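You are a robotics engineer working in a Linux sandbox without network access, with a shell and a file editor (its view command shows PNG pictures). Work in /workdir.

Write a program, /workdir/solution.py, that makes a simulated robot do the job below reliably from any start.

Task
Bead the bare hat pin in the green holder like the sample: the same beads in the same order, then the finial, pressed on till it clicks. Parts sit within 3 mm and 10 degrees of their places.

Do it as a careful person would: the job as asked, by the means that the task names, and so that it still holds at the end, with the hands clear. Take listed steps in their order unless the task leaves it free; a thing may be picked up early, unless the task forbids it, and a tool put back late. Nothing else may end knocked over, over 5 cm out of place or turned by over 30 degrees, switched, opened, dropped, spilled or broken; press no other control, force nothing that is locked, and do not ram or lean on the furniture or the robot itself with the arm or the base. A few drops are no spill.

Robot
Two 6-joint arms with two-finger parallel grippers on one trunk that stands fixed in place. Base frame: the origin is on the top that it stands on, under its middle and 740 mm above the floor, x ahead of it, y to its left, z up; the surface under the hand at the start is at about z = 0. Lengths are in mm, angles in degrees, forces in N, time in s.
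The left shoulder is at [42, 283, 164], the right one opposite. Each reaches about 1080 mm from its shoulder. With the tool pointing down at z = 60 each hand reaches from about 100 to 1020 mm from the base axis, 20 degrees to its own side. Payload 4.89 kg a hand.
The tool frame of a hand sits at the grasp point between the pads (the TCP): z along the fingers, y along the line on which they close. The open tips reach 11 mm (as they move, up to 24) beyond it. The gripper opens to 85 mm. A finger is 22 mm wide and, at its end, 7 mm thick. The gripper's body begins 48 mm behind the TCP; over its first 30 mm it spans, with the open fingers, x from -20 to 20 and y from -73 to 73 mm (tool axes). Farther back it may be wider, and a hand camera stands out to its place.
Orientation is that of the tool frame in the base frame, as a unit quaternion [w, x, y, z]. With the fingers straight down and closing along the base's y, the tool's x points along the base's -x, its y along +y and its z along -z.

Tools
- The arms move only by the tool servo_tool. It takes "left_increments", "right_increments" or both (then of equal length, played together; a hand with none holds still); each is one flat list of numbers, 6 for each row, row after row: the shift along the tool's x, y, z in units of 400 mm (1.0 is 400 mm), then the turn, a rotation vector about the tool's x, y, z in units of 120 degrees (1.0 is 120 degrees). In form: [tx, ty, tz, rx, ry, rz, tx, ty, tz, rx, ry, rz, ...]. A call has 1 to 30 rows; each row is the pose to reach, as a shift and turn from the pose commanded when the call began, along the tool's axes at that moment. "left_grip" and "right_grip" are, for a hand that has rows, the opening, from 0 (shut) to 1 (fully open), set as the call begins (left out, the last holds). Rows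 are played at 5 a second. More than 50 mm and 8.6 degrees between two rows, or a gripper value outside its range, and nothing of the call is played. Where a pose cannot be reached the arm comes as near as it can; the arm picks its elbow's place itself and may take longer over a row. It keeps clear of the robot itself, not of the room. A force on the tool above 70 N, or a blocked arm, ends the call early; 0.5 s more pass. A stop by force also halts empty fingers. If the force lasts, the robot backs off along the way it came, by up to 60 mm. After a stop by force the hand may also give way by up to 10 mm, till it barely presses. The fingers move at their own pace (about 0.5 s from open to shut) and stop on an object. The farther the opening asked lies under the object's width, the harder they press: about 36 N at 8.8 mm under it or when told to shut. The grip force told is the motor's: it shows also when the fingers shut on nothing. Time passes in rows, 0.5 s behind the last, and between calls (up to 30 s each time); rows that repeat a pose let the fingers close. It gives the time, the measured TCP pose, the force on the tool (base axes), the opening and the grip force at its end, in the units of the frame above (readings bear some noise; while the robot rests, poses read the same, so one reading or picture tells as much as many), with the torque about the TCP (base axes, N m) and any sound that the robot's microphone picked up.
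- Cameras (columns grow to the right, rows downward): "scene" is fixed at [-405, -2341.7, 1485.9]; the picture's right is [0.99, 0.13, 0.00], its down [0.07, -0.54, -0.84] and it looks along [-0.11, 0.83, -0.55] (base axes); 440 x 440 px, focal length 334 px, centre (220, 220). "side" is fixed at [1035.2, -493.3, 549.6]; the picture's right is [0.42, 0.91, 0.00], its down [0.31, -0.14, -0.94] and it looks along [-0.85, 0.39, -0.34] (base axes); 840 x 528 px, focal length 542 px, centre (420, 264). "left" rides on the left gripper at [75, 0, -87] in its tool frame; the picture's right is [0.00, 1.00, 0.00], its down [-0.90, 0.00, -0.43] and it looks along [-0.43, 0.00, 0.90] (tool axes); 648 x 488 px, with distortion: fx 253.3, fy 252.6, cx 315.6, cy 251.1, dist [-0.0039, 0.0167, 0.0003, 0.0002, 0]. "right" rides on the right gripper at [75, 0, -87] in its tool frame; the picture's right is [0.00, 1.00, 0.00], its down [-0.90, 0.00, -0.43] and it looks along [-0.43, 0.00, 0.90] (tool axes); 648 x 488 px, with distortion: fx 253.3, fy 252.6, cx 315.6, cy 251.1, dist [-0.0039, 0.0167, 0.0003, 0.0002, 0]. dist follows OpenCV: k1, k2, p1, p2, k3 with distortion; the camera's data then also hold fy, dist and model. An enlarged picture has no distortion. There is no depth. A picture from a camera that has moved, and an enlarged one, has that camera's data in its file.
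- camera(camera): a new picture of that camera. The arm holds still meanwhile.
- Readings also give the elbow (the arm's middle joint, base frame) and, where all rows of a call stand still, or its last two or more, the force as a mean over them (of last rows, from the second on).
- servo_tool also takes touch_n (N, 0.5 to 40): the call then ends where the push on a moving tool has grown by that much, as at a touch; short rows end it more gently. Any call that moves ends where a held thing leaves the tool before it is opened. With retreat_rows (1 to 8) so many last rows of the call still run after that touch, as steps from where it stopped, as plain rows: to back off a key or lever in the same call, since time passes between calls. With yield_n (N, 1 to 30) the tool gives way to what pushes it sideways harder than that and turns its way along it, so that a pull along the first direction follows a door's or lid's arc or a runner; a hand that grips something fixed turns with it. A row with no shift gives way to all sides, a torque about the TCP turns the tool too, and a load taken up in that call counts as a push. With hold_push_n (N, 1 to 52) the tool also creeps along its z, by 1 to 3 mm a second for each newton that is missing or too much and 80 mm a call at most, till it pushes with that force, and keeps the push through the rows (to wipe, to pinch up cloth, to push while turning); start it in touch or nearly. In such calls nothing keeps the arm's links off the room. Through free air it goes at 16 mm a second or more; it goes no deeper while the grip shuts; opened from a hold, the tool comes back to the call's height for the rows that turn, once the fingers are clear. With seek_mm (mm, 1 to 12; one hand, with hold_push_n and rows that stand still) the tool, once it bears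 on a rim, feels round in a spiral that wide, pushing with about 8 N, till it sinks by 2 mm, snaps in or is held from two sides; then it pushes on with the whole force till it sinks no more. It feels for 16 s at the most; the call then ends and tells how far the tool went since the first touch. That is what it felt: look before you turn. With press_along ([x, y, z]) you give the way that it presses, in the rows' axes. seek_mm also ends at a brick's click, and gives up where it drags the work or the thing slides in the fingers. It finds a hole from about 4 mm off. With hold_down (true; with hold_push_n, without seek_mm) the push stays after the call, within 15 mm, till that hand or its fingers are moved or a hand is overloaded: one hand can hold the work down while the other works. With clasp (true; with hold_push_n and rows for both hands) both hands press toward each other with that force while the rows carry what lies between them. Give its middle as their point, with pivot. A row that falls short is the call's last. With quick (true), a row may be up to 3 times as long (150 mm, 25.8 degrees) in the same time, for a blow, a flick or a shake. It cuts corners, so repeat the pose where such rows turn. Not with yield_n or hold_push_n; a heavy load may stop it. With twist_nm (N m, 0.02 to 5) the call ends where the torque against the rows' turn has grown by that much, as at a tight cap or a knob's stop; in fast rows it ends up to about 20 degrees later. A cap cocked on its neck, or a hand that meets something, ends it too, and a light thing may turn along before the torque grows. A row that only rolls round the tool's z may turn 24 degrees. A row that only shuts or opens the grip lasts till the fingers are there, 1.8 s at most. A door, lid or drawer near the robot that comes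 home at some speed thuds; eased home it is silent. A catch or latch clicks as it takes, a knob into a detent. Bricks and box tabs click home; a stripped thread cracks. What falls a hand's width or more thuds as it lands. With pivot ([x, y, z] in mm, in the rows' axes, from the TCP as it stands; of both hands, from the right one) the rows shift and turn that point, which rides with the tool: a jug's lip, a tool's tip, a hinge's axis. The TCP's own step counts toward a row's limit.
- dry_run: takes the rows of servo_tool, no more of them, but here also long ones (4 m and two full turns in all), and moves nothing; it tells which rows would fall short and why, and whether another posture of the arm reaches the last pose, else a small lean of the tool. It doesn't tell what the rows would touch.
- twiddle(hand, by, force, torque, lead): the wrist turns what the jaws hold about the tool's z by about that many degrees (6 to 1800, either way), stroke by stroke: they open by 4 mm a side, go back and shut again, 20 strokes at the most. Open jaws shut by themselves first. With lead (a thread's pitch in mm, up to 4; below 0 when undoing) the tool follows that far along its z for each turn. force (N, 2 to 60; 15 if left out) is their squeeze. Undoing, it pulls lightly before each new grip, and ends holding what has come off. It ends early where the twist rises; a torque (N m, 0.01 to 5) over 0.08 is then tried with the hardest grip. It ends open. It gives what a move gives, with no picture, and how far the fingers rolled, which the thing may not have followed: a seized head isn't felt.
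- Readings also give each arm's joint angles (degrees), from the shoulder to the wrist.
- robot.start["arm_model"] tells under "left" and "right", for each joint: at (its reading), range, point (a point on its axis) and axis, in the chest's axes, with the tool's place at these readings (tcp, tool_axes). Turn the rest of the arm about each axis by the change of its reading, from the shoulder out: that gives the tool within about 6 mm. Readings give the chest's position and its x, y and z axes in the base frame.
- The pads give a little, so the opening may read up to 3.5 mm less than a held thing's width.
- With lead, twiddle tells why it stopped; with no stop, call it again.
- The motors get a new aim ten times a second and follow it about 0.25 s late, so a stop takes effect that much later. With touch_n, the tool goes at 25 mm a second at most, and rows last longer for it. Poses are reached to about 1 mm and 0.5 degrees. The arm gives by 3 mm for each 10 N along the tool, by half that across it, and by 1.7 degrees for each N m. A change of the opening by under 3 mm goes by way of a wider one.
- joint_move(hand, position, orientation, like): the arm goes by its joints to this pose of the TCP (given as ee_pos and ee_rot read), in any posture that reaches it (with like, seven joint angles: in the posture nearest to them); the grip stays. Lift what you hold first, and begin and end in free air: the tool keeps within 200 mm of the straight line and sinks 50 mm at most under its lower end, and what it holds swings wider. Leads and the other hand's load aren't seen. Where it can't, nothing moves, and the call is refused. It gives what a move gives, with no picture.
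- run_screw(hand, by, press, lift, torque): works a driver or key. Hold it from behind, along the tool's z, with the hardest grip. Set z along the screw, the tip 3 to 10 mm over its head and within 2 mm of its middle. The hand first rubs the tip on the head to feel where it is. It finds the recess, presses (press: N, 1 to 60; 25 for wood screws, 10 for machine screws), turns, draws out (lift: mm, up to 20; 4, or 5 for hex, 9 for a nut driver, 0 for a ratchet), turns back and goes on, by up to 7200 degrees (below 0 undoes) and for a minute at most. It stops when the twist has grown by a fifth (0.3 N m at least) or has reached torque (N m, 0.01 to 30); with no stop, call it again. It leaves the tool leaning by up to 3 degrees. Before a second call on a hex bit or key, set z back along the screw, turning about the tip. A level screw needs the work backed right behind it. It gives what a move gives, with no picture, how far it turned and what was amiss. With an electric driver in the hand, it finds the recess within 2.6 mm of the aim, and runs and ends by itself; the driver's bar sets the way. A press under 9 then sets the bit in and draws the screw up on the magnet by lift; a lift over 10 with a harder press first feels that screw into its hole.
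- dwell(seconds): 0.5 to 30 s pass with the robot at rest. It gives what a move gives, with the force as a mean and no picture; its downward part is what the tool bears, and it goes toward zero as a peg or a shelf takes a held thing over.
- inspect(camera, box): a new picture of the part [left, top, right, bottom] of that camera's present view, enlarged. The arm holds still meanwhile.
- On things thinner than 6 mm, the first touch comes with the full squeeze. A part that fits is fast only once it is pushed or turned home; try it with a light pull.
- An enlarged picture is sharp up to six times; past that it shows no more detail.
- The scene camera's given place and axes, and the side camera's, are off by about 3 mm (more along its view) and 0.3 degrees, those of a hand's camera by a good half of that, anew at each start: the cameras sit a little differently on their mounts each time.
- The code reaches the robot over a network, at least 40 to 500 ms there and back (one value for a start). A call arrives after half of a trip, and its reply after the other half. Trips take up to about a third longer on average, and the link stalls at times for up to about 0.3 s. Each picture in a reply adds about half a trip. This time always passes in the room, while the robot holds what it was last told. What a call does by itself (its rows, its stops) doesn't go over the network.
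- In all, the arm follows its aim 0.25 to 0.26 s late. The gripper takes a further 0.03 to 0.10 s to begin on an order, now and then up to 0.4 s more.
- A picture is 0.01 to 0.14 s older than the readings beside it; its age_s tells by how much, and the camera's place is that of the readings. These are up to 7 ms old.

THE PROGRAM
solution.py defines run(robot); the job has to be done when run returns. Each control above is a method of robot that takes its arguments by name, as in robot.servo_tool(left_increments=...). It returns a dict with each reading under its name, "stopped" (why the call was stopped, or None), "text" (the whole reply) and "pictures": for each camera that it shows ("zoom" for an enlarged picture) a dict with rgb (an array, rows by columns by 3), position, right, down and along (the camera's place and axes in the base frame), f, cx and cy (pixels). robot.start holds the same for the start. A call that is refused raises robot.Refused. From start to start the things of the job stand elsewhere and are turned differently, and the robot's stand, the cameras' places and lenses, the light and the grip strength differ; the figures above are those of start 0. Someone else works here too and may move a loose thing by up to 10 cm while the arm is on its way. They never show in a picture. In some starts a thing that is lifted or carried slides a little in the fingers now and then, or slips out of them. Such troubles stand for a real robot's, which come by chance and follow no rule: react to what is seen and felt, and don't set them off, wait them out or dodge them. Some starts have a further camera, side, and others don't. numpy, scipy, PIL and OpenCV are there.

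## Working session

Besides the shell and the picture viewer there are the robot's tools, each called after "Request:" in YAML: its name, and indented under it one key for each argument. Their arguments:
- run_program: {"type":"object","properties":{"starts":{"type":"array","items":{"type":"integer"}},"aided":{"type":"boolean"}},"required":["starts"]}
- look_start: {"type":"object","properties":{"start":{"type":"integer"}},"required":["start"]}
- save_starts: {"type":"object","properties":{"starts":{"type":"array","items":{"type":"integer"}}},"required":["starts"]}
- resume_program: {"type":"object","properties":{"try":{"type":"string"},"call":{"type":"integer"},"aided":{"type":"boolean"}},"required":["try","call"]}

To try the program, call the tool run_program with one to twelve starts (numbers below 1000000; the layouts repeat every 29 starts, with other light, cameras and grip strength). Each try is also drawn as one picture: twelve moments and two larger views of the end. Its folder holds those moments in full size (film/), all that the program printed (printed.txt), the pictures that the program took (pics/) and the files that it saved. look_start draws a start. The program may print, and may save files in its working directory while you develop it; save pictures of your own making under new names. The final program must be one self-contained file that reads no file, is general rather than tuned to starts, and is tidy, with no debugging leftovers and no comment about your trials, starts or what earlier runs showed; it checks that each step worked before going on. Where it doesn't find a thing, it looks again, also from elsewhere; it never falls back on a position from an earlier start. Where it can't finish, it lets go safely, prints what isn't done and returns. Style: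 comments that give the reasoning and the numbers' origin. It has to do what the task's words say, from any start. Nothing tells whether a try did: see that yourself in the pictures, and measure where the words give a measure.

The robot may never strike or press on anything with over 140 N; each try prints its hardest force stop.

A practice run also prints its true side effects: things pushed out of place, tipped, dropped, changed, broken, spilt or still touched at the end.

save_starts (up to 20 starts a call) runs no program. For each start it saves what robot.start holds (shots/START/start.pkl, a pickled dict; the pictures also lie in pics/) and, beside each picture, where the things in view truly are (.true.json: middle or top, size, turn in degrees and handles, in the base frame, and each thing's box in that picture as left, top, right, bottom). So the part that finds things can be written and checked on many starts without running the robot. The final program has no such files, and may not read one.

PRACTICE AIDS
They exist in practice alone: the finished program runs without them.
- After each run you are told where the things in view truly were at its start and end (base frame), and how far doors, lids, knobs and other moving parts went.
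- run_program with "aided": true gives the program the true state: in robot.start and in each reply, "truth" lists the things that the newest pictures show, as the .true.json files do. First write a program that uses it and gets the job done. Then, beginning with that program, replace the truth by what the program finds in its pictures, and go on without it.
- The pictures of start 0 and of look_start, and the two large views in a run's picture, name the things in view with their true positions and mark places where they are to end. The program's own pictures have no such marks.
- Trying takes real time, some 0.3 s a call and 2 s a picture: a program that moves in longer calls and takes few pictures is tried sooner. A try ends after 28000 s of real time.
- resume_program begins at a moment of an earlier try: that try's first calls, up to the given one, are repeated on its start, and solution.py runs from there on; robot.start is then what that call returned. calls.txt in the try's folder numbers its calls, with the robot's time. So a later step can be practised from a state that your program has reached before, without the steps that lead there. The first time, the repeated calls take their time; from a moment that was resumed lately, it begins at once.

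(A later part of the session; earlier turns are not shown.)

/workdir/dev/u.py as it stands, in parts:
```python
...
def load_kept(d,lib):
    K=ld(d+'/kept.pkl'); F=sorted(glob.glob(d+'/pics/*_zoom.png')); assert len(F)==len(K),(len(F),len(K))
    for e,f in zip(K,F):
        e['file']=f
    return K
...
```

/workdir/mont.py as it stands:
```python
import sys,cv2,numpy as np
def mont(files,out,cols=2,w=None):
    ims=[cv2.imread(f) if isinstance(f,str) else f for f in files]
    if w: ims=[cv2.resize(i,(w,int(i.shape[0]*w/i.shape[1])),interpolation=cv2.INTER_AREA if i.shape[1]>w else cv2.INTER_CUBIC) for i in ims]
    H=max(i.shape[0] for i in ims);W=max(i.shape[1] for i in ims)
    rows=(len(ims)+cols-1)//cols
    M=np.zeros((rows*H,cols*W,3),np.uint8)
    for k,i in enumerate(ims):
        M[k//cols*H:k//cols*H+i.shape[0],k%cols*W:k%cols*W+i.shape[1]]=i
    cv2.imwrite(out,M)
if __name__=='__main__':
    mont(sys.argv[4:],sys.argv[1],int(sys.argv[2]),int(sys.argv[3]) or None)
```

Request:
run_program:
  starts: [60,61,66,73,76,63,67,69,70,71,75,78]

```text
start 60: the program ran to its end; ended at 477 s after 193 calls; force stops 0; side effects: none; picture: runs/021_start60/film.png
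truly, at the start (base frame, mm): gold wheel bead middle [399.0, -72.0, 5.0], turned 85.0 degrees; teal barrel bead middle [410.0, 6.0, 10.0], turned 55.0 degrees; white round bead middle [341.0, -131.0, 10.0], turned -28.0 degrees; pink cube bead middle [237.0, -291.0, 8.0], turned 31.0 degrees; purple faceted bead middle [203.0, -83.0, 7.0], turned 100.0 degrees; gold wheel bead middle [454.0, -46.0, 5.0], turned 4.0 degrees; pin finial middle [464.0, 226.0, 13.0], turned -136.0 degrees; sample hat pin middle [510.0, -201.0, 115.0], turned -67.0 degrees; bare hat pin middle [350.0, -60.0, 100.0], turned -90.0 degrees; red round bead middle [344.0, -254.0, 19.0], turned -88.0 degrees; bead board middle [313.0, -227.0, 8.0], turned -88.0 degrees; orange barrel bead middle [283.0, -228.0, 20.0], turned -88.0 degrees; blue cube bead middle [310.0, 140.0, 18.0], turned -90.0 degrees; bead board middle [340.0, 140.0, 8.0], turned -90.0 degrees
truly, at the end (base frame, mm): gold wheel bead middle [351.0, -60.0, 173.0], turned 96.0 degrees; teal barrel bead middle [350.0, -60.0, 110.0], turned 41.0 degrees; white round bead middle [350.0, -60.0, 129.0], turned -21.0 degrees; pink cube bead middle [350.0, -60.0, 146.0], turned 119.0 degrees; purple faceted bead middle [351.0, -60.0, 161.0], turned 74.0 degrees; gold wheel bead middle [351.0, -60.0, 95.0], turned -10.0 degrees; pin finial middle [350.0, -60.0, 192.0], turned 179.0 degrees
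truly, parts that move: vacuum pot switch turns from 0 (shut) to 90 (open) degrees: 0 at the start, 0 to 0 on the way, 0 at the end

start 61: the program ran to its end; ended at 580 s after 280 calls; force stops 0; side effects: none; picture: runs/021_start61/film.png
truly, at the start (base frame, mm): gold wheel bead middle [142.0, -40.0, 5.0], turned 52.0 degrees; teal barrel bead middle [331.0, -129.0, 10.0], turned -3.0 degrees; white round bead middle [347.0, 270.0, 9.0], turned 48.0 degrees; pink cube bead middle [337.0, -349.0, 8.0], turned 19.0 degrees; purple faceted bead middle [112.0, 200.0, 18.0], turned -161.0 degrees; gold wheel bead middle [321.0, 35.0, 5.0], turned 109.0 degrees; pin finial middle [43.0, -75.0, 13.0], turned 57.0 degrees; bare hat pin middle [250.0, -60.0, 100.0], turned -90.0 degrees; sample hat pin middle [419.0, -199.0, 115.0], turned -90.0 degrees
truly, at the end (base frame, mm): gold wheel bead middle [250.0, -60.0, 95.0], turned 15.0 degrees; teal barrel bead middle [250.0, -60.0, 110.0], turned -3.0 degrees; white round bead middle [250.0, -59.0, 129.0], turned 75.0 degrees; pink cube bead middle [251.0, -59.0, 146.0], turned 135.0 degrees; purple faceted bead middle [251.0, -59.0, 161.0], turned 165.0 degrees; gold wheel bead middle [250.0, -59.0, 173.0], turned 120.0 degrees; pin finial middle [250.0, -60.0, 192.0], turned 11.0 degrees
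truly, parts that move: vacuum pot switch turns from 0 (shut) to 90 (open) degrees: 0 at the start, 0 to 0 on the way, 0 at the end

start 66: the program ran to its end; ended at 1242 s after 650 calls; force stops 0; side effects: none; picture: runs/021_start66/film.png
truly, at the start (base frame, mm): teal barrel bead middle [116.0, -129.0, 10.0], turned -99.0 degrees; white round bead middle [433.0, 62.0, 9.0], turned 142.0 degrees; pink cube bead middle [162.0, 19.0, 8.0], turned 0.0 degrees; purple faceted bead middle [228.0, 71.0, 7.0], turned -71.0 degrees; gold wheel bead middle [381.0, -32.0, 5.0], turned -160.0 degrees; pin finial middle [237.0, 297.0, 8.0], turned -2.0 degrees; sample hat pin middle [407.0, -164.0, 115.0], turned -116.0 degrees; bare hat pin middle [250.0, -10.0, 100.0], turned -90.0 degrees; vacuum pot switch middle [855.0, 152.0, 98.0], turned to 0.0 degrees (shut 0.0, open 90.0); pliers middle [878.0, 1.0, 68.0], turned 90.0 degrees
truly, at the end (base frame, mm): gold wheel bead middle [250.0, -11.0, 95.0], turned -150.0 degrees; teal barrel bead middle [250.0, -10.0, 110.0], turned -66.0 degrees; white round bead middle [250.0, -11.0, 129.0], turned 127.0 degrees; pink cube bead middle [250.0, -10.0, 146.0], turned 0.0 degrees; purple faceted bead middle [250.0, -10.0, 161.0], turned -90.0 degrees; gold wheel bead middle [250.0, -11.0, 173.0], turned -165.0 degrees; pin finial middle [160.0, -20.0, 8.0], turned -50.0 degrees
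truly, parts that move: vacuum pot switch turns from 0 (shut) to 90 (open) degrees: 0 at the start, 0 to 0 on the way, 0 at the end
Not done: the finial is not on the pin after eight tries (the finial did not go onto the pin). On the pin: gold wheel bead, teal barrel bead, white round bead, pink cube bead, purple faceted bead, gold wheel bead.

start 73: the program ran to its end; ended at 440 s after 202 calls; force stops 0; side effects: none; picture: runs/021_start73/film.png
truly, at the start (base frame, mm): white round bead middle [297.0, 76.0, 9.0], turned 101.0 degrees; pink cube bead middle [343.0, 11.0, 8.0], turned 58.0 degrees; gold wheel bead middle [293.0, -13.0, 5.0], turned 123.0 degrees; sample hat pin middle [380.0, -89.0, 115.0], turned -100.0 degrees
truly, at the end (base frame, mm): gold wheel bead middle [200.0, -10.0, 95.0], turned -99.0 degrees; teal barrel bead middle [201.0, -10.0, 110.0], turned -59.0 degrees; white round bead middle [201.0, -10.0, 129.0], turned 131.0 degrees
truly, parts that move: vacuum pot switch turns from 0 (shut) to 90 (open) degrees: 0 at the start, 0 to 0 on the way, 0 at the end; vacuum pot lid turns from 0 (shut) to 100 (open) degrees: -0 at the start, -0 to -0 on the way, -0 at the end

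start 76: the program ran to its end; ended at 449 s after 203 calls; force stops 0; side effects: none; picture: runs/021_start76/film.png
truly, at the start (base frame, mm): gold wheel bead middle [134.0, 9.0, 5.0], turned 84.0 degrees; teal barrel bead middle [254.0, -169.0, 20.0], turned -3.0 degrees; white round bead middle [184.0, 270.0, 9.0], turned 0.0 degrees; pink cube bead middle [40.0, -140.0, 8.0], turned -91.0 degrees; purple faceted bead middle [240.0, 16.0, 7.0], turned -111.0 degrees; pin finial middle [306.0, 128.0, 13.0], turned 69.0 degrees; vacuum pot switch middle [805.0, 102.0, 98.0], turned to 0.0 degrees (shut 0.0, open 90.0); pliers middle [828.0, -49.0, 68.0], turned 90.0 degrees; sample hat pin middle [288.0, -37.0, 115.0], turned -89.0 degrees; vacuum pot lid middle [870.0, 230.0, 198.0], turned to -0.0 degrees (shut 0.0, open 100.0)
truly, at the end (base frame, mm): gold wheel bead middle [200.0, -60.0, 95.0], turned 46.0 degrees; teal barrel bead middle [200.0, -60.0, 110.0], turned -10.0 degrees; white round bead middle [200.0, -61.0, 129.0], turned -1.0 degrees; pink cube bead middle [200.0, -61.0, 146.0], turned -136.0 degrees; purple faceted bead middle [201.0, -60.0, 161.0], turned -135.0 degrees; pin finial middle [200.0, -60.0, 192.0], turned 38.0 degrees
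truly, parts that move: vacuum pot switch turns from 0 (shut) to 90 (open) degrees: 0 at the start, 0 to 0 on the way, 0 at the end; vacuum pot lid turns from 0 (shut) to 100 (open) degrees: -0 at the start, -0 to -0 on the way, -0 at the end

start 63: the program ran to its end; ended at 430 s after 200 calls; force stops 0; side effects: none; picture: runs/021_start63/film.png
truly, at the start (base frame, mm): teal barrel bead middle [411.0, -71.0, 10.0], turned -167.0 degrees; pink cube bead middle [437.0, 29.0, 8.0], turned -3.0 degrees; purple faceted bead middle [423.0, 83.0, 7.0], turned -30.0 degrees; gold wheel bead middle [389.0, -122.0, 5.0], turned 73.0 degrees; pin finial middle [393.0, 32.0, 13.0], turned -130.0 degrees; sample hat pin middle [506.0, -90.0, 115.0], turned -113.0 degrees; red round bead middle [370.0, -288.0, 19.0], turned -90.0 degrees; bare hat pin middle [350.0, -60.0, 100.0], turned -90.0 degrees; bead board middle [340.0, -260.0, 8.0], turned -90.0 degrees; orange barrel bead middle [310.0, -260.0, 20.0], turned -90.0 degrees
truly, at the end (base frame, mm): teal barrel bead middle [350.0, -60.0, 110.0], turned -149.0 degrees; pink cube bead middle [350.0, -60.0, 146.0], turned -30.0 degrees; purple faceted bead middle [350.0, -60.0, 161.0], turned -60.0 degrees; gold wheel bead middle [350.0, -60.0, 173.0], turned 75.0 degrees; pin finial middle [350.0, -60.0, 192.0], turned -114.0 degrees

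start 67: the program ran to its end; ended at 545 s after 248 calls; force stops 0; side effects: none; picture: runs/021_start67/film.png
truly, at the start (base frame, mm): teal barrel bead middle [295.0, -104.0, 18.0], turned -67.0 degrees; white round bead middle [380.0, 90.0, 19.0], turned -179.0 degrees; pink cube bead middle [360.0, -100.0, 8.0], turned 8.0 degrees; gold wheel bead middle [198.0, -389.0, 5.0], turned 5.0 degrees; pin finial middle [148.0, 45.0, 13.0], turned 20.0 degrees; bare hat pin middle [300.0, -60.0, 100.0], turned -90.0 degrees; sample hat pin middle [415.0, -223.0, 115.0], turned -68.0 degrees; bead board middle [368.0, 167.0, 8.0], turned -98.0 degrees; blue cube bead middle [338.0, 171.0, 18.0], turned -98.0 degrees; vacuum pot lid middle [970.0, 230.0, 198.0], turned to -0.0 degrees (shut 0.0, open 100.0)
truly, at the end (base frame, mm): gold wheel bead middle [300.0, -59.0, 173.0], turned -60.0 degrees; teal barrel bead middle [299.0, -60.0, 110.0], turned -66.0 degrees; white round bead middle [299.0, -60.0, 129.0], turned 152.0 degrees; pink cube bead middle [299.0, -60.0, 146.0], turned 16.0 degrees; purple faceted bead middle [299.0, -60.0, 161.0], turned -164.0 degrees; gold wheel bead middle [299.0, -60.0, 95.0], turned -2.0 degrees; pin finial middle [300.0, -60.0, 192.0], turned 51.0 degrees
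truly, parts that move: vacuum pot lid turns from 0 (shut) to 100 (open) degrees: -0 at the start, -0 to -0 on the way, -0 at the end; vacuum pot switch turns from 0 (shut) to 90 (open) degrees: 0 at the start, 0 to 0 on the way, 0 at the end

start 69: the program ran to its end; ended at 537 s after 237 calls; force stops 0; side effects: none; picture: runs/021_start69/film.png
truly, at the start (base frame, mm): gold wheel bead middle [400.0, -53.0, 5.0], turned 93.0 degrees; teal barrel bead middle [362.0, -131.0, 10.0], turned 114.0 degrees; white round bead middle [226.0, -143.0, 9.0], turned 164.0 degrees; pink cube bead middle [433.0, -371.0, 18.0], turned -155.0 degrees; gold wheel bead middle [254.0, -36.0, 5.0], turned 68.0 degrees; pin finial middle [305.0, -30.0, 13.0], turned 21.0 degrees; bare hat pin middle [300.0, -110.0, 100.0], turned -90.0 degrees; sample hat pin middle [514.0, -114.0, 115.0], turned -69.0 degrees; bead board middle [290.0, 90.0, 8.0], turned -90.0 degrees; blue cube bead middle [260.0, 90.0, 18.0], turned -90.0 degrees; red round bead middle [420.0, -314.0, 19.0], turned -96.0 degrees; orange barrel bead middle [363.0, -280.0, 20.0], turned -96.0 degrees
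truly, at the end (base frame, mm): gold wheel bead middle [301.0, -110.0, 95.0], turned 87.0 degrees; teal barrel bead middle [300.0, -110.0, 110.0], turned 144.0 degrees; white round bead middle [301.0, -110.0, 129.0], turned 178.0 degrees; pink cube bead middle [300.0, -110.0, 146.0], turned -105.0 degrees; purple faceted bead middle [301.0, -109.0, 161.0], turned -45.0 degrees; gold wheel bead middle [301.0, -110.0, 173.0], turned 74.0 degrees; pin finial middle [300.0, -110.0, 192.0], turned -12.0 degrees
truly, parts that move: vacuum pot switch turns from 0 (shut) to 90 (open) degrees: 0 at the start, 0 to 0 on the way, 0 at the end

start 70: the program ran to its end; ended at 420 s after 190 calls; force stops 0; side effects: none; picture: runs/021_start70/film.png
truly, at the start (base frame, mm): gold wheel bead middle [159.0, 179.0, 5.0], turned 34.0 degrees; teal barrel bead middle [260.0, -48.0, 10.0], turned -180.0 degrees; white round bead middle [196.0, -107.0, 9.0], turned -54.0 degrees; pink cube bead middle [455.0, -89.0, 8.0], turned 161.0 degrees; purple faceted bead middle [221.0, -33.0, 7.0], turned -158.0 degrees; gold wheel bead middle [314.0, -11.0, 9.0], turned 40.0 degrees; pin finial middle [424.0, 282.0, 13.0], turned -167.0 degrees; sample hat pin middle [542.0, -85.0, 115.0], turned -124.0 degrees; bare hat pin middle [350.0, -60.0, 100.0], turned -90.0 degrees; red round bead middle [370.0, -288.0, 19.0], turned -90.0 degrees; bead board middle [340.0, -260.0, 8.0], turned -90.0 degrees; orange barrel bead middle [310.0, -260.0, 20.0], turned -90.0 degrees
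truly, at the end (base frame, mm): gold wheel bead middle [349.0, -60.0, 95.0], turned -13.0 degrees; teal barrel bead middle [349.0, -60.0, 110.0], turned -168.0 degrees; white round bead middle [349.0, -61.0, 129.0], turned -69.0 degrees; pink cube bead middle [349.0, -61.0, 146.0], turned 165.0 degrees; purple faceted bead middle [349.0, -60.0, 161.0], turned -151.0 degrees; gold wheel bead middle [349.0, -61.0, 173.0], turned -15.0 degrees; pin finial middle [350.0, -60.0, 192.0], turned 133.0 degrees
truly, parts that move: vacuum pot switch turns from 0 (shut) to 90 (open) degrees: 0 at the start, 0 to 0 on the way, 0 at the end

start 71: the program ran to its end; ended at 539 s after 209 calls; force stops 0; side effects: none; picture: runs/021_start71/film.png
truly, at the start (base frame, mm): gold wheel bead middle [374.0, 217.0, 5.0], turned 91.0 degrees; teal barrel bead middle [383.0, 115.0, 10.0], turned -153.0 degrees; white round bead middle [157.0, 76.0, 9.0], turned 123.0 degrees; purple faceted bead middle [249.0, 184.0, 17.0], turned -30.0 degrees; gold wheel bead middle [331.0, -218.0, 5.0], turned 43.0 degrees; pin finial middle [310.0, 43.0, 13.0], turned -60.0 degrees; sample hat pin middle [441.0, -66.0, 115.0], turned -124.0 degrees; bare hat pin middle [250.0, -10.0, 100.0], turned -90.0 degrees; vacuum pot switch middle [855.0, 152.0, 98.0], turned to 0.0 degrees (shut 0.0, open 90.0); pliers middle [878.0, 1.0, 68.0], turned 90.0 degrees
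truly, at the end (base frame, mm): gold wheel bead middle [249.0, -10.0, 173.0], turned 106.0 degrees; teal barrel bead middle [249.0, -10.0, 110.0], turned -114.0 degrees; white round bead middle [250.0, -10.0, 129.0], turned 123.0 degrees; pink cube bead middle [250.0, -11.0, 146.0], turned 29.0 degrees; purple faceted bead middle [249.0, -11.0, 161.0], turned -75.0 degrees; gold wheel bead middle [249.0, -11.0, 95.0], turned 100.0 degrees; pin finial middle [250.0, -10.0, 192.0], turned -60.0 degrees
truly, parts that move: vacuum pot switch turns from 0 (shut) to 90 (open) degrees: 0 at the start, 0 to 0 on the way, 0 at the end

start 75: the program ran to its end; ended at 512 s after 213 calls; force stops 0; side effects: none; picture: runs/021_start75/film.png
truly, at the start (base frame, mm): gold wheel bead middle [431.0, -42.0, 5.0], turned 109.0 degrees; white round bead middle [454.0, -92.0, 9.0], turned -177.0 degrees; purple faceted bead middle [455.0, 56.0, 7.0], turned 94.0 degrees; gold wheel bead middle [450.0, -346.0, 9.0], turned -112.0 degrees; sample hat pin middle [547.0, -65.0, 115.0], turned -79.0 degrees; bare hat pin middle [350.0, -60.0, 100.0], turned -90.0 degrees; red round bead middle [403.0, -316.0, 19.0], turned -76.0 degrees; bead board middle [340.0, 140.0, 8.0], turned -90.0 degrees; blue cube bead middle [310.0, 140.0, 18.0], turned -90.0 degrees; bead board middle [367.0, -296.0, 8.0], turned -76.0 degrees; orange barrel bead middle [338.0, -304.0, 20.0], turned -76.0 degrees
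truly, at the end (base frame, mm): gold wheel bead middle [351.0, -61.0, 95.0], turned 93.0 degrees; white round bead middle [350.0, -60.0, 139.0], turned -167.0 degrees; purple faceted bead middle [351.0, -60.0, 171.0], turned 75.0 degrees; pin finial middle [350.0, -60.0, 192.0], turned -159.0 degrees

start 78: the program ran to its end; ended at 678 s after 258 calls; force stops 0; side effects: none; picture: runs/021_start78/film.png
truly, at the start (base frame, mm): teal barrel bead middle [210.0, -276.0, 10.0], turned 135.0 degrees; white round bead middle [399.0, 115.0, 9.0], turned 125.0 degrees; pink cube bead middle [516.0, -144.0, 8.0], turned 18.0 degrees; gold wheel bead middle [419.0, -428.0, 5.0], turned 51.0 degrees; pin finial middle [312.0, -137.0, 13.0], turned -179.0 degrees; sample hat pin middle [502.0, -35.0, 115.0], turned -63.0 degrees; bare hat pin middle [350.0, -60.0, 100.0], turned -90.0 degrees; red round bead middle [370.0, -288.0, 19.0], turned -90.0 degrees; bead board middle [274.0, 126.0, 8.0], turned -70.0 degrees; bead board middle [340.0, -260.0, 8.0], turned -90.0 degrees; orange barrel bead middle [310.0, -260.0, 20.0], turned -90.0 degrees; blue cube bead middle [246.0, 116.0, 18.0], turned -70.0 degrees
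truly, at the end (base frame, mm): teal barrel bead middle [350.0, -60.0, 110.0], turned -167.0 degrees; white round bead middle [350.0, -60.0, 129.0], turned 94.0 degrees; pink cube bead middle [349.0, -60.0, 146.0], turned 45.0 degrees; purple faceted bead middle [350.0, -60.0, 161.0], turned 165.0 degrees; gold wheel bead middle [349.0, -60.0, 173.0], turned -1.0 degrees; pin finial middle [350.0, -60.0, 192.0], turned -179.0 degrees
```

```bash
cd /workdir; grep -v 'play \|  tip\|slab\|confirm\|gripped' runs/021_start75/log.txt | cut -c1-190; for s in 60 61 73 76 63 67 69 70 71 78; do echo == $s; grep 'TROUBLE\|lowered False\|put down\|END\|card' runs/021_start$s/log.txt | cut -c1-160; done
```

```text
[9 12s]    card [537.14 -68.14  20.  ] [(np.float64(0.43), 99), (np.float64(0.88), 279)]
[17 20s] calibrated [-0.24  1.51  4.99 -0.15 -0.02  0.11  2.75 -0.51 -0.13] [0.09 0.08 0.05 0.08 0.04 0.09 0.23 0.25]
[17 24s]    spot gold wheel bead [(0.7, [431.0, -43.0, 8.0]), (0.53, [339.0, -305.0, 21.0]), (0.49, [450.0, -348.0, 10.0])]
[17 24s]    spot teal barrel bead [(0.93, [226.0, -107.0, 11.0])]
[17 26s]    spot white round bead [(0.99, [454.0, -94.0, 9.0]), (0.17, [345.0, -293.0, 13.0]), (0.15, [399.0, -209.0, 8.0])]
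[17 26s]    spot pink cube bead [(0.77, [275.0, -70.0, 10.0])]
[17 27s]    spot purple faceted bead [(0.8, [455.0, 54.0, 8.0])]
[17 27s]    spot red round bead [(0.54, [404.0, -317.0, 19.0])]
[17 27s]    spot orange barrel bead [(0.62, [338.0, -305.0, 21.0]), (0.25, [432.0, -43.0, 9.0]), (0.11, [450.0, -346.0, 11.0])]
[17 28s]    spot blue cube bead [(0.81, [311.0, 140.0, 17.0])]
[17 34s]    spot finial [(0.42, [222.0, 170.0, 12.0]), (0.28, [345.0, -293.0, 13.0]), (0.22, [450.0, -327.0, 11.0])]
[18 35s]    on pin 89.5 [0.29 0.   0.   0.   0.   0.   0.24 0.  ]
[18 35s]    on pin 99.5 [0.55 0.22 0.   0.   0.   0.   0.   0.  ]
[18 35s]    on pin 109.5 [0.  0.4 0.  0.  0.  0.  0.  0. ]
[18 35s]    on pin 129.5 [0.   0.   0.32 0.   0.   0.   0.   0.  ]
[18 35s]    on pin 147.5 [0.   0.   0.   0.39 0.   0.   0.   0.  ]
[18 35s]    on pin 163.5 [0.  0.  0.  0.  0.4 0.  0.  0. ]
[18 35s]    on pin 177.5 [0. 0. 0. 0. 0. 0. 0. 0.]
[18 35s] sample ['gold wheel bead', 'gold wheel bead', 'teal barrel bead', 'white round bead', 'pink cube bead', 'purple faceted bead']
[19 35s]    on pin 89.5 [0.26 0.   0.   0.   0.   0.   0.18 0.  ]
[19 35s]    on pin 99.5 [0.54 0.22 0.   0.   0.   0.   0.   0.  ]
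[19 35s]    on pin 109.5 [0.   0.46 0.   0.   0.   0.   0.   0.  ]
[19 35s]    on pin 129.5 [0.   0.   0.31 0.   0.   0.   0.   0.  ]
[19 35s]    on pin 147.5 [0.  0.  0.  0.5 0.  0.  0.  0. ]
[19 35s]    on pin 163.5 [0.   0.   0.   0.   0.36 0.   0.   0.  ]
[19 35s]    on pin 177.5 [0. 0. 0. 0. 0. 0. 0. 0.]
[19 35s] sample ['gold wheel bead', 'gold wheel bead', 'teal barrel bead', 'white round bead', 'pink cube bead', 'purple faceted bead']
[20 36s]    measure gold wheel bead 1 [431.1  -43.67   6.96] 0 [0.81 0.87 0.89]
[21 38s]    measure gold wheel bead 2 [431.52 -42.62   5.18] 1 [0.84 0.86 0.66]
[21 39s] grasp right gold wheel bead 0.84 z [ 0.  0. -1.] y [-1.   -0.07  0.  ] at [ 0.    0.   20.48] 27.4
[23 41s]    in hand [-0.25 -0.07 -0.72] free [-1.62 -0.09  1.22] tilt 1.9 edges 0.77 tip [-0.06  0.31  0.  ] 0.85 lowest 124.0
[23 41s]    lowered True [  0.62   0.01 -67.97] of 68.0 [-0.2  0.4 -0.3] 17.2
[24 41s]    on pin 89.3679082503304 [0.76 0.   0.   0.   0.   0.   0.   0.  ]
[25 42s]    measure gold wheel bead 1 [ 448.15 -347.72    9.08] 70 [0.69 0.   0.63]
[26 44s]    measure gold wheel bead 2 [ 449.88 -347.38    9.04] 57 [0.76 0.85 0.79]
[26 44s] grasp right gold wheel bead 2.43 z [ 0.27 -0.05 -0.96] y [ 0.13 -0.99  0.09] at [-7.5  -0.   18.48] 27.4
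[28 45s]    in hand [ 0.24 -0.02  0.04] free [-0.67 -0.02  1.23] tilt 3.0 edges 0.77 tip [ 0.41 -0.33  0.  ] 0.86 lowest 105.5
[28 46s]    lowered True [  0.06   0.68 -86.15] of 86.5 [ 0.  -0.2  1.8] 17.2
[29 46s]    on pin 99.3679082503304 [0.69 0.   0.   0.   0.   0.   0.   0.  ]
[30 47s]    measure teal barrel bead 1 [ 226.11 -107.86   10.77] 0 [0.88 0.87 0.98]
[31 47s]    measure teal barrel bead 2 [ 226.   -107.37    9.95] 0 [0.92 0.88 0.79]
[31 48s] grasp right teal barrel bead 0.11 z [ 0.  0. -1.] y [-0.86 -0.5   0.  ] at [ 0.   0.  16.5] 26.9
[33 49s]    in hand [-0.68  0.02 -3.52] free [-1.64  0.03 -2.33] tilt 0.4 edges 0.83 tip [0.1  0.03 0.  ] 0.88 lowest 125.0
[33 49s]    lowered True [  0.54   0.96 -71.1 ] of 72.0 [-0.1  0.5  0.5] 15.5
[34 49s]    on pin 109.3679082503304 [0.   0.61 0.   0.   0.   0.   0.   0.  ]
[35 50s]    measure white round bead 1 [454.16 -93.11   9.5 ] 1 [0.78 0.86 0.96]
[36 51s]    measure white round bead 2 [453.87 -92.78   8.93] 0 [0.76 0.88 0.96]
[36 53s] grasp right white round bead 0.1 z [ 0.  0. -1.] y [-0.71 -0.71  0.  ] at [ 0.    0.   16.38] 30.1
[38 54s]    in hand [-0.33 -0.01 -1.48] free [-1.2  -0.02 -0.33] tilt 6.9 edges 0.59 tip [0.12 0.16 0.  ] 0.81 lowest 139.5
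[39 55s]    in hand [-0.06  0.04 -0.33] free [-0.4   0.06  0.12] tilt 0.7 edges 0.61 tip [-0.12  0.28  0.  ] 0.83 lowest 139.5
[39 55s]    lowered True [ 0.97  1.75 -9.33] of 56.5 [ 0.7  0.4 -0.9] 19.9
[40 55s]    on pin 129.3679082503304 [0.   0.   0.54 0.   0.   0.   0.   0.  ]
[41 57s]    measure pink cube bead 1 [274.27 -70.35   8.88] 1 [0.78 0.84 0.96]
[42 60s]    measure pink cube bead 2 [274.05 -70.61   8.12] 1 [0.77 0.84 0.94]
[42 61s] grasp right pink cube bead 0.37 z [ 0.  0. -1.] y [-0.06  1.    0.  ] at [ 0.    0.   17.52] 26.0
[43 66s] TROUBLE the pink cube bead cannot be brought over the pin as it is held
[43 66s]    put down [260.   -80.     8.33] [ 0.8  -0.17 -0.31]
[44 68s]    measure pink cube bead 1 [260.47 -81.42   8.4 ] 2 [0.81 0.78 0.94]
[45 71s]    measure pink cube bead 2 [260.66 -81.26   7.85] 0 [0.81 0.85 0.94]
[45 72s] grasp right pink cube bead 0.13 z [ 0.  0. -1.] y [-0.05  1.    0.  ] at [ 0.    0.   17.52] 26.0
[47 73s]    in hand [0.19 0.02 1.12] free [-0.04  0.02  1.47] tilt 1.9 edges 0.82 tip [ 0.31 -0.15  0.  ] 0.84 lowest 156.5
[47 73s]    lowered True [  0.49  -0.66 -37.73] of 38.5 [-0.5  1.8  0.5] 16.0
[48 73s]    on pin 147.3679082503304 [0.   0.   0.   0.77 0.   0.   0.   0.  ]
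[49 74s]    measure purple faceted bead 1 [455.19  54.49   7.26] 0 [0.82 0.86 0.94]
[50 76s]    measure purple faceted bead 2 [455.22  54.52   7.24] 0 [0.82 0.86 0.96]
[50 77s] grasp right purple faceted bead 0.31 z [ 0.  0. -1.] y [0.44 0.9  0.  ] at [ 0.    0.   18.42] 29.1
[52 78s]    in hand [ 0.24 -0.1   1.11] free [ 0.59 -0.13  0.64] tilt 1.5 edges 0.78 tip [ 0.11 -0.32  0.  ] 0.83 lowest 171.5
[52 78s]    lowered True [  0.29   0.31 -21.93] of 22.5 [ 0.  -0.3 -0.1] 19.1
[53 78s]    on pin 163.3679082503304 [0.  0.  0.  0.  0.7 0.  0.  0. ]
[54 78s]    measure finial 1 [221.8  170.82  11.55] 2 [0.78 0.   1.  ]
[55 79s]    measure finial 2 [221.19 170.27  13.03] 1 [0.83 0.   1.  ]
[55 80s] grasp right finial 0.15 z [ 0.  0. -1.] y [0.5  0.86 0.  ] at [ 0.    0.   12.49] 27.0
[57 81s]    in hand [0.14 0.02 0.44] free [ 0.86  0.03 -0.52] tilt 1.3 edges 0.83 tip [ 0.13 -0.38  0.  ] 0.95 lowest 191.5
[57 81s]    lowered True [ 0.33  0.77 -8.38] of 8.5 [0.1 0.5 0.4] 16.8
[58 81s]    finial on pin 0.92
[59 81s] END ['gold wheel bead', 'gold wheel bead', 'teal barrel bead', 'white round bead', 'pink cube bead', 'purple faceted bead', 'finial']
== 60
[9 12s]    card [ 511.31 -200.45   20.  ] [(np.float64(0.34), 113), (np.float64(0.9), 293)]
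[56 76s] END ['gold wheel bead', 'teal barrel bead', 'white round bead', 'pink cube bead', 'purple faceted bead', 'gold wheel bead', 'finial']
== 61
[9 12s]    card [ 420.7  -198.52   20.  ] [(np.float64(0.32), 90), (np.float64(0.87), 270)]
[44 59s] TROUBLE the purple faceted bead is stuck on its board
[47 63s] TROUBLE the purple faceted bead is stuck on its board
[50 67s] TROUBLE the purple faceted bead is stuck on its board
[68 85s] END ['gold wheel bead', 'teal barrel bead', 'white round bead', 'pink cube bead', 'purple faceted bead', 'gold wheel bead', 'finial']
== 73
[9 12s]    card [381.99 -89.77  20.  ] [(np.float64(0.4), 80), (np.float64(0.89), 260)]
[55 74s] END ['gold wheel bead', 'teal barrel bead', 'white round bead', 'pink cube bead', 'purple faceted bead', 'gold wheel bead', 'finial']
== 76
[9 12s]    card [287.41 -37.02  20.  ] [(np.float64(0.3), 91), (np.float64(0.88), 271)]
[56 76s] END ['gold wheel bead', 'teal barrel bead', 'white round bead', 'pink cube bead', 'purple faceted bead', 'gold wheel bead', 'finial']
== 63
[9 12s]    card [506.63 -90.9   20.  ] [(np.float64(0.34), 67), (np.float64(0.87), 247)]
[55 69s] END ['gold wheel bead', 'teal barrel bead', 'white round bead', 'pink cube bead', 'purple faceted bead', 'gold wheel bead', 'finial']
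== 67
[33 35s]    card [ 413.76 -217.92   20.  ] [(np.float64(0.39), 112), (np.float64(0.9), 292)]
[79 99s] END ['gold wheel bead', 'teal barrel bead', 'white round bead', 'pink cube bead', 'purple faceted bead', 'gold wheel bead', 'finial']
== 69
[9 12s]    card [ 515.71 -112.27   20.  ] [(np.float64(0.34), 110), (np.float64(0.83), 290)]
[32 56s] TROUBLE the white round bead cannot be brought over the pin as it is held
[32 56s]    put down [ 220.   -140.      9.31] [-0.43  0.13 -0.47]
[45 80s] TROUBLE the purple faceted bead cannot be brought over the pin as it is held
[45 80s]    put down [200.   -80.     7.33] [ 0.91  0.47 -0.58]
[61 94s] END ['gold wheel bead', 'teal barrel bead', 'white round bead', 'pink cube bead', 'purple faceted bead', 'gold wheel bead', 'finial']
== 70
[9 12s]    card [541.11 -84.46  20.  ] [(np.float64(0.35), 56), (np.float64(0.85), 236)]
[55 71s] END ['gold wheel bead', 'teal barrel bead', 'white round bead', 'pink cube bead', 'purple faceted bead', 'gold wheel bead', 'finial']
== 71
[9 12s]    card [439.76 -65.8   20.  ] [(np.float64(0.33), 56), (np.float64(0.86), 236)]
[28 42s]    lowered False [ 0.57 -0.22 -0.4 ] of 72.0 [-0.3  0.4 -0.2] 16.3
[58 71s] END ['gold wheel bead', 'teal barrel bead', 'white round bead', 'pink cube bead', 'purple faceted bead', 'gold wheel bead', 'finial']
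== 78
[9 12s]    card [501.77 -35.73  20.  ] [(np.float64(0.33), 117), (np.float64(0.89), 297)]
[91 103s] END ['gold wheel bead', 'teal barrel bead', 'white round bead', 'pink cube bead', 'purple faceted bead', 'gold wheel bead', 'finial']
```

```bash
cd /workdir/dev; python3 - <<'E'
from u import *
import lib
K=load_kept('/workdir/runs/021_start75',lib); K2=load_kept('/workdir/runs/021_start70',lib)
I=[cv2.imread(K[i-1]['file']) for i in (18,19,58)]+[cv2.imread(K2[17]['file'])]
cv2.imwrite('/tmp/m.png',np.vstack([np.hstack(I[:2]),np.hstack(I[2:])]))
E
```

```text
(no output)
```

View /tmp/m.png

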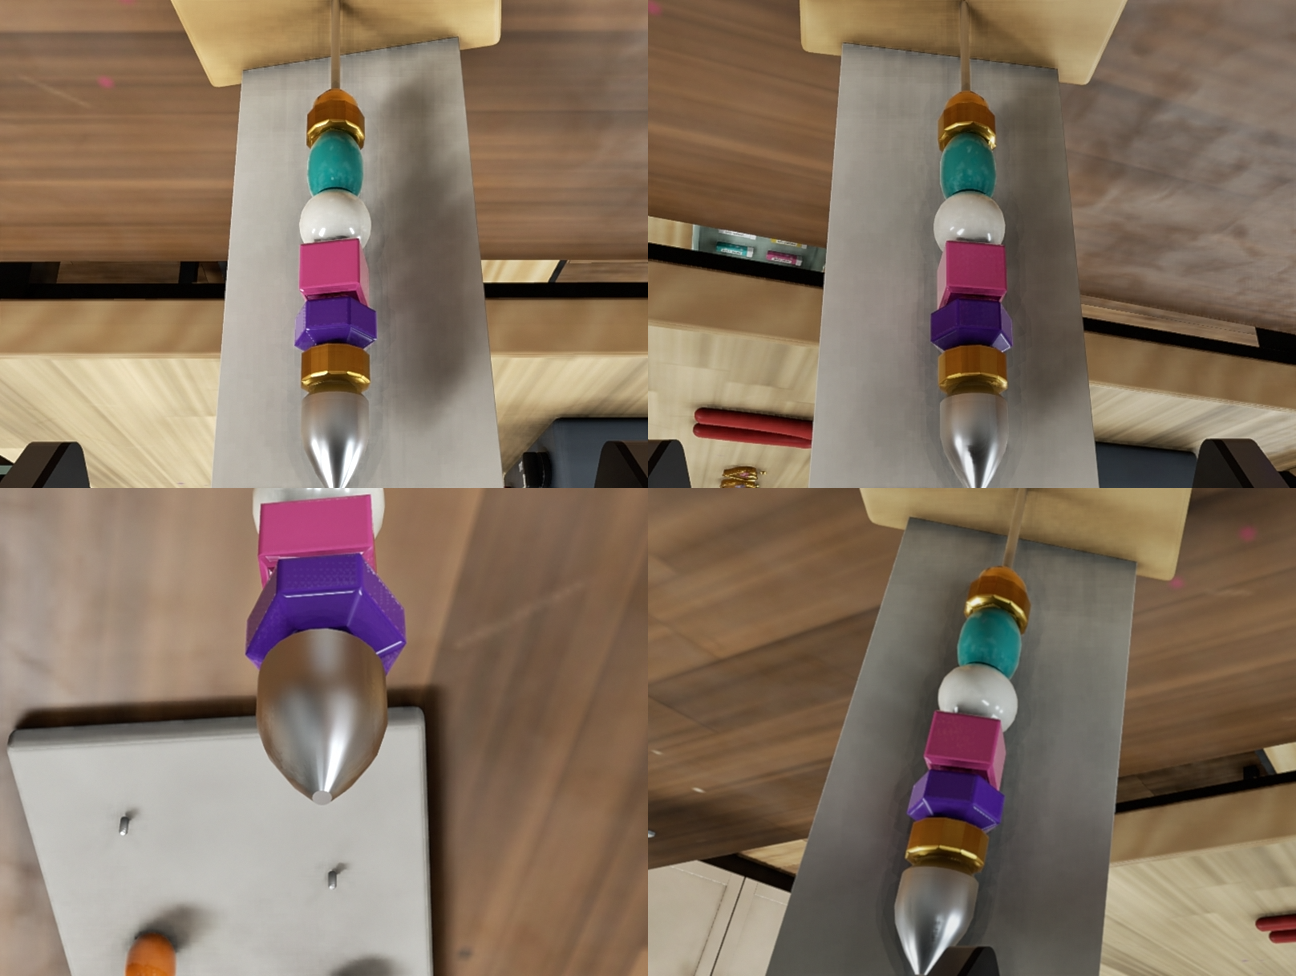

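```bash
cd /workdir; sed -n '/measure finial/,$p' runs/021_start66/log.txt | grep -v 'play \|  tip\|slab\|spot\|on pin' | cut -c1-180 | head -70
```

```text
[50 69s]    measure finial 1 [233.4  290.17  14.72] 88 [0.66 0.   1.  ]
[51 70s]    measure finial 2 [236.14 295.71   7.44] 91 [0.8 0.  1. ]
[51 70s] grasp right finial 0.76 z [ 0. -0. -1.] y [ 1.   -0.03  0.  ] at [ 5.   -0.   18.55] 27.0
[52 71s]    confirm [ 0.05 -0.63  0.  ] [0.79 0.  ] 1.0
[52 71s]    gripped 16.9 [-0.33  0.72 -0.08] [-0.5  0.   0.4]
[53 72s]    in hand [0.8  0.16 0.05] free [ 1.29  0.2  -0.67] tilt 1.3 edges 0.76 tip [-0.08 -0.58  0.  ] 0.89 lowest 191.5
[53 72s]    lowered False [ 0.28 -0.11 -6.85] of 8.5 [-0.2  0.1  5.9] 16.9
[54 72s]    in hand [-0.17  0.02 -0.04] free [ 0.03  0.03 -0.33] tilt 1.2 edges 0.89 tip [-0.24 -0.56  0.  ] 0.91 lowest 191.5
[54 72s]    lowered False [-0.05 -0.23 -5.68] of 8.5 [ 0.1 -0.9  5.2] 16.9
[55 73s]    in hand [-0.08  0.03  0.08] free [-0.86  0.04  1.25] tilt 2.7 edges 0.85 tip [-0.3  -0.61  0.  ] 0.89 lowest 191.5
[55 73s]    lowered False [ 0.87 -0.16  1.87] of 8.5 [-0.8 -0.3  1.1] 16.9
[56 74s]    in hand [ 0.16 -0.    0.07] free [-0.28 -0.01  0.75] tilt 0.7 edges 0.89 tip [-0.41 -0.25  0.  ] 0.92 lowest 191.5
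[56 74s]    lowered False [-0.04 -0.38 -4.91] of 8.5 [-0.1  0.7  4.8] 16.9
[57 75s]    in hand [-0.26 -0.    0.03] free [-0.8  -0.01  0.85] tilt 4.2 edges 0.82 tip [-0.43 -0.61  0.  ] 0.9 lowest 191.5
[58 76s]    in hand [-0.06  0.02  0.07] free [-0.52  0.03  0.76] tilt 0.3 edges 0.82 tip [-0.6  -0.61  0.  ] 0.92 lowest 191.5
[58 76s]    lowered False [ 0.58 -0.17  1.8 ] of 8.5 [-0.5  0.8  1.6] 16.3
[59 76s]    in hand [0.48 0.01 0.19] free [-0.65  0.01  1.92] tilt 9.1 edges 0.86 tip [-0.46 -0.2   0.  ] 0.96 lowest 191.5
[60 77s]    in hand [-0.11 -0.    0.15] free [-1.04 -0.    1.55] tilt 0.2 edges 0.84 tip [-0.44 -0.61  0.  ] 0.95 lowest 191.5
[60 77s]    lowered False [-0.13 -0.78  1.84] of 8.5 [0.3 0.1 1.5] 16.3
[61 78s]    in hand [ 0.07 -0.01  0.11] free [-0.48 -0.01  0.95] tilt 1.5 edges 0.86 tip [-0.11 -0.83  0.  ] 0.95 lowest 191.5
[61 78s]    lowered False [ 0.28 -0.64  1.58] of 8.5 [-0.9  0.3  1.8] 16.3
[62 79s]    in hand [0.03 0.01 0.03] free [-0.15  0.02  0.3 ] tilt 0.3 edges 0.89 tip [-0.27 -0.37  0.  ] 0.95 lowest 191.5
[62 79s]    lowered False [ 0.15 -0.47 -4.7 ] of 8.5 [0.  0.2 4.2] 16.3
[63 79s]    in hand [-0.1  -0.01  0.11] free [-0.92 -0.02  1.35] tilt 0.5 edges 0.85 tip [-0.63 -0.27  0.  ] 0.97 lowest 191.5
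[63 79s]    lowered False [-0.05  0.04  1.96] of 8.5 [-0.4 -0.1  0.3] 16.3
[63 79s] TROUBLE the finial did not go onto the pin
[63 79s]    put down [160.     0.     8.15] [ 0.49 -0.27  1.72]
[64 80s]    measure finial 1 [159.19  -1.06   9.39] 105 [0.87 0.   1.  ]
[65 81s]    measure finial 2 [158.49  -2.4    7.2 ] 104 [0.83 0.   1.  ]
[73 86s] calibrated [ 0.67  1.33 -0.28 -0.13  0.16 -0.19 -0.21  0.55 -0.17] [0.27 0.09 0.1  0.22 0.24 0.17 0.23 0.14]
[74 86s]    measure finial 1 [158.75  -1.25   7.84] 105 [0.82 0.   1.  ]
[75 87s]    measure finial 2 [158.36  -1.69   6.91] 104 [0.78 0.   1.  ]
[75 89s] grasp left finial 0.99 z [-0.19 -0.17 -0.97] y [ 0.67 -0.75  0.  ] at [10.5  -0.   18.43] 27.0
[76 89s]    confirm [-0.13  0.02  0.  ] [0.84 0.  ] 1.0
[76 89s]    gripped 16.3 [ 0.27 -0.25  0.56] [-0.1  0.1  0.8]
[77 90s]    in hand [-0.26  0.1  -0.05] free [ 0.28  0.14 -0.96] tilt 0.8 edges 0.88 tip [-0.56 -0.03  0.  ] 0.92 lowest 191.5
[77 90s]    lowered False [-0.3   0.23 -1.15] of 8.5 [-0.1 -0.6  2.5] 16.3
[78 90s]    in hand [-0.01  0.03 -0.04] free [ 0.41  0.05 -0.74] tilt 0.2 edges 0.89 tip [-0.24  0.02  0.  ] 0.93 lowest 191.5
[78 90s]    lowered False [ 0.5   0.59 -0.99] of 8.5 [1.2 0.  0.1] 16.3
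[79 91s]    in hand [-0.    0.01 -0.03] free [ 0.28  0.02 -0.5 ] tilt 0.2 edges 0.88 tip [-0.6  0.1  0. ] 0.92 lowest 191.5
[79 91s]    lowered False [ 0.89  0.25 -0.61] of 8.5 [-0.9 -0.4  1.1] 16.3
[80 92s]    in hand [ 0.01  0.01 -0.02] free [ 0.18  0.01 -0.32] tilt 0.2 edges 0.89 tip [-0.59  0.03  0.  ] 0.93 lowest 191.5
[80 92s]    lowered False [ 0.   -0.38 -0.7 ] of 8.5 [ 0.5 -0.6  0.9] 16.3
[81 93s]    in hand [-0.01 -0.01 -0.01] free [ 0.06 -0.01 -0.13] tilt 0.3 edges 0.89 tip [-0.38  0.16  0.  ] 0.93 lowest 191.5
[81 93s]    lowered False [ 0.37 -0.24 -0.47] of 8.5 [ 0.2 -0.8  1.3] 16.3
[82 94s]    in hand [-0.01 -0.   -0.  ] free [-0.01 -0.01 -0.01] tilt 0.3 edges 0.9 tip [-0.23  0.08  0.  ] 0.92 lowest 191.5
[82 94s]    lowered False [ 0.64 -0.14 -0.32] of 8.5 [-0.2  0.1  0.7] 16.3
[83 95s]    in hand [-0.01  0.    0.01] free [-0.06  0.    0.09] tilt 0.0 edges 0.89 tip [-0.22  0.34  0.  ] 0.92 lowest 191.5
[83 95s]    lowered False [ 0.23  0.1  -0.01] of 8.5 [0.2 0.2 0.9] 16.3
[84 95s]    in hand [-0.  0.  0.] free [-0.02  0.    0.03] tilt 0.2 edges 0.89 tip [0.01 0.21 0.  ] 0.92 lowest 191.5
[84 95s]    lowered False [0.02 0.76 1.2 ] of 8.5 [-0.3  0.3  0.8] 16.3
[85 96s]    in hand [0.05 0.   0.01] free [0.   0.   0.09] tilt 2.0 edges 0.86 tip [-0.3   0.08  0.  ] 0.92 lowest 191.5
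[85 96s]    lowered False [0.24 0.44 0.61] of 8.5 [-0.2 -0.2  2.5] 16.3
[85 96s] TROUBLE the finial did not go onto the pin
[85 97s]    put down [340.     0.     7.99] [ 0.15 -0.03 -0.92]
[86 98s]    measure finial 1 [340.41  -0.07   7.84] 105 [0.83 0.   1.  ]
[87 99s]    measure finial 2 [340.2   -0.55   7.03] 104 [0.83 0.   1.  ]
[87 99s] grasp left finial 0.96 z [-0.19 -0.17 -0.97] y [ 0.68 -0.74  0.  ] at [10.5  -0.   18.43] 27.0
[88 99s]    confirm [-0.15  0.02  0.  ] [0.83 0.  ] 1.0
[88 99s]    gripped 16.3 [ 0.22 -0.24  0.15] [-0.2  0.6 -0.6]
[89 100s]    in hand [ 0.12  0.13 -0.  ] free [ 0.32  0.16 -0.35] tilt 0.4 edges 0.8 tip [ 0.63 -0.23  0.  ] 0.94 lowest 191.5
[89 100s]    lowered False [ 0.01  0.28 -0.65] of 8.5 [-0.7  0.2  1.4] 16.3
[90 101s]    in hand [-0.02  0.03 -0.01] free [ 0.13  0.04 -0.26] tilt 0.2 edges 0.79 tip [ 0.18 -0.09  0.  ] 0.94 lowest 191.5
[90 101s]    lowered False [ 0.25 -0.15 -0.66] of 8.5 [ 0.7 -0.8  1. ] 16.3
[91 102s]    in hand [-0.01  0.02 -0.01] free [ 0.07  0.02 -0.15] tilt 0.2 edges 0.81 tip [ 0.26 -0.07  0.  ] 0.94 lowest 191.5
[91 102s]    lowered False [-0.27  0.29 -0.67] of 8.5 [-0.3 -0.2  1.6] 16.3
[92 103s]    in hand [-0.02  0.01  0.  ] free [-0.04  0.02  0.05] tilt 0.2 edges 0.79 tip [ 0.21 -0.11  0.  ] 0.94 lowest 191.5
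[92 103s]    lowered False [-0.13  0.5  -0.26] of 8.5 [0.4 0.6 1.7] 16.3
[93 103s]    in hand [ 0. -0. -0.] free [ 0.02 -0.   -0.04] tilt 0.3 edges 0.8 tip [0.44 0.11 0.  ] 0.94 lowest 191.5
[93 103s]    lowered False [-0.1   0.43 -0.32] of 8.5 [ 0.4 -0.2  0.4] 16.3
```

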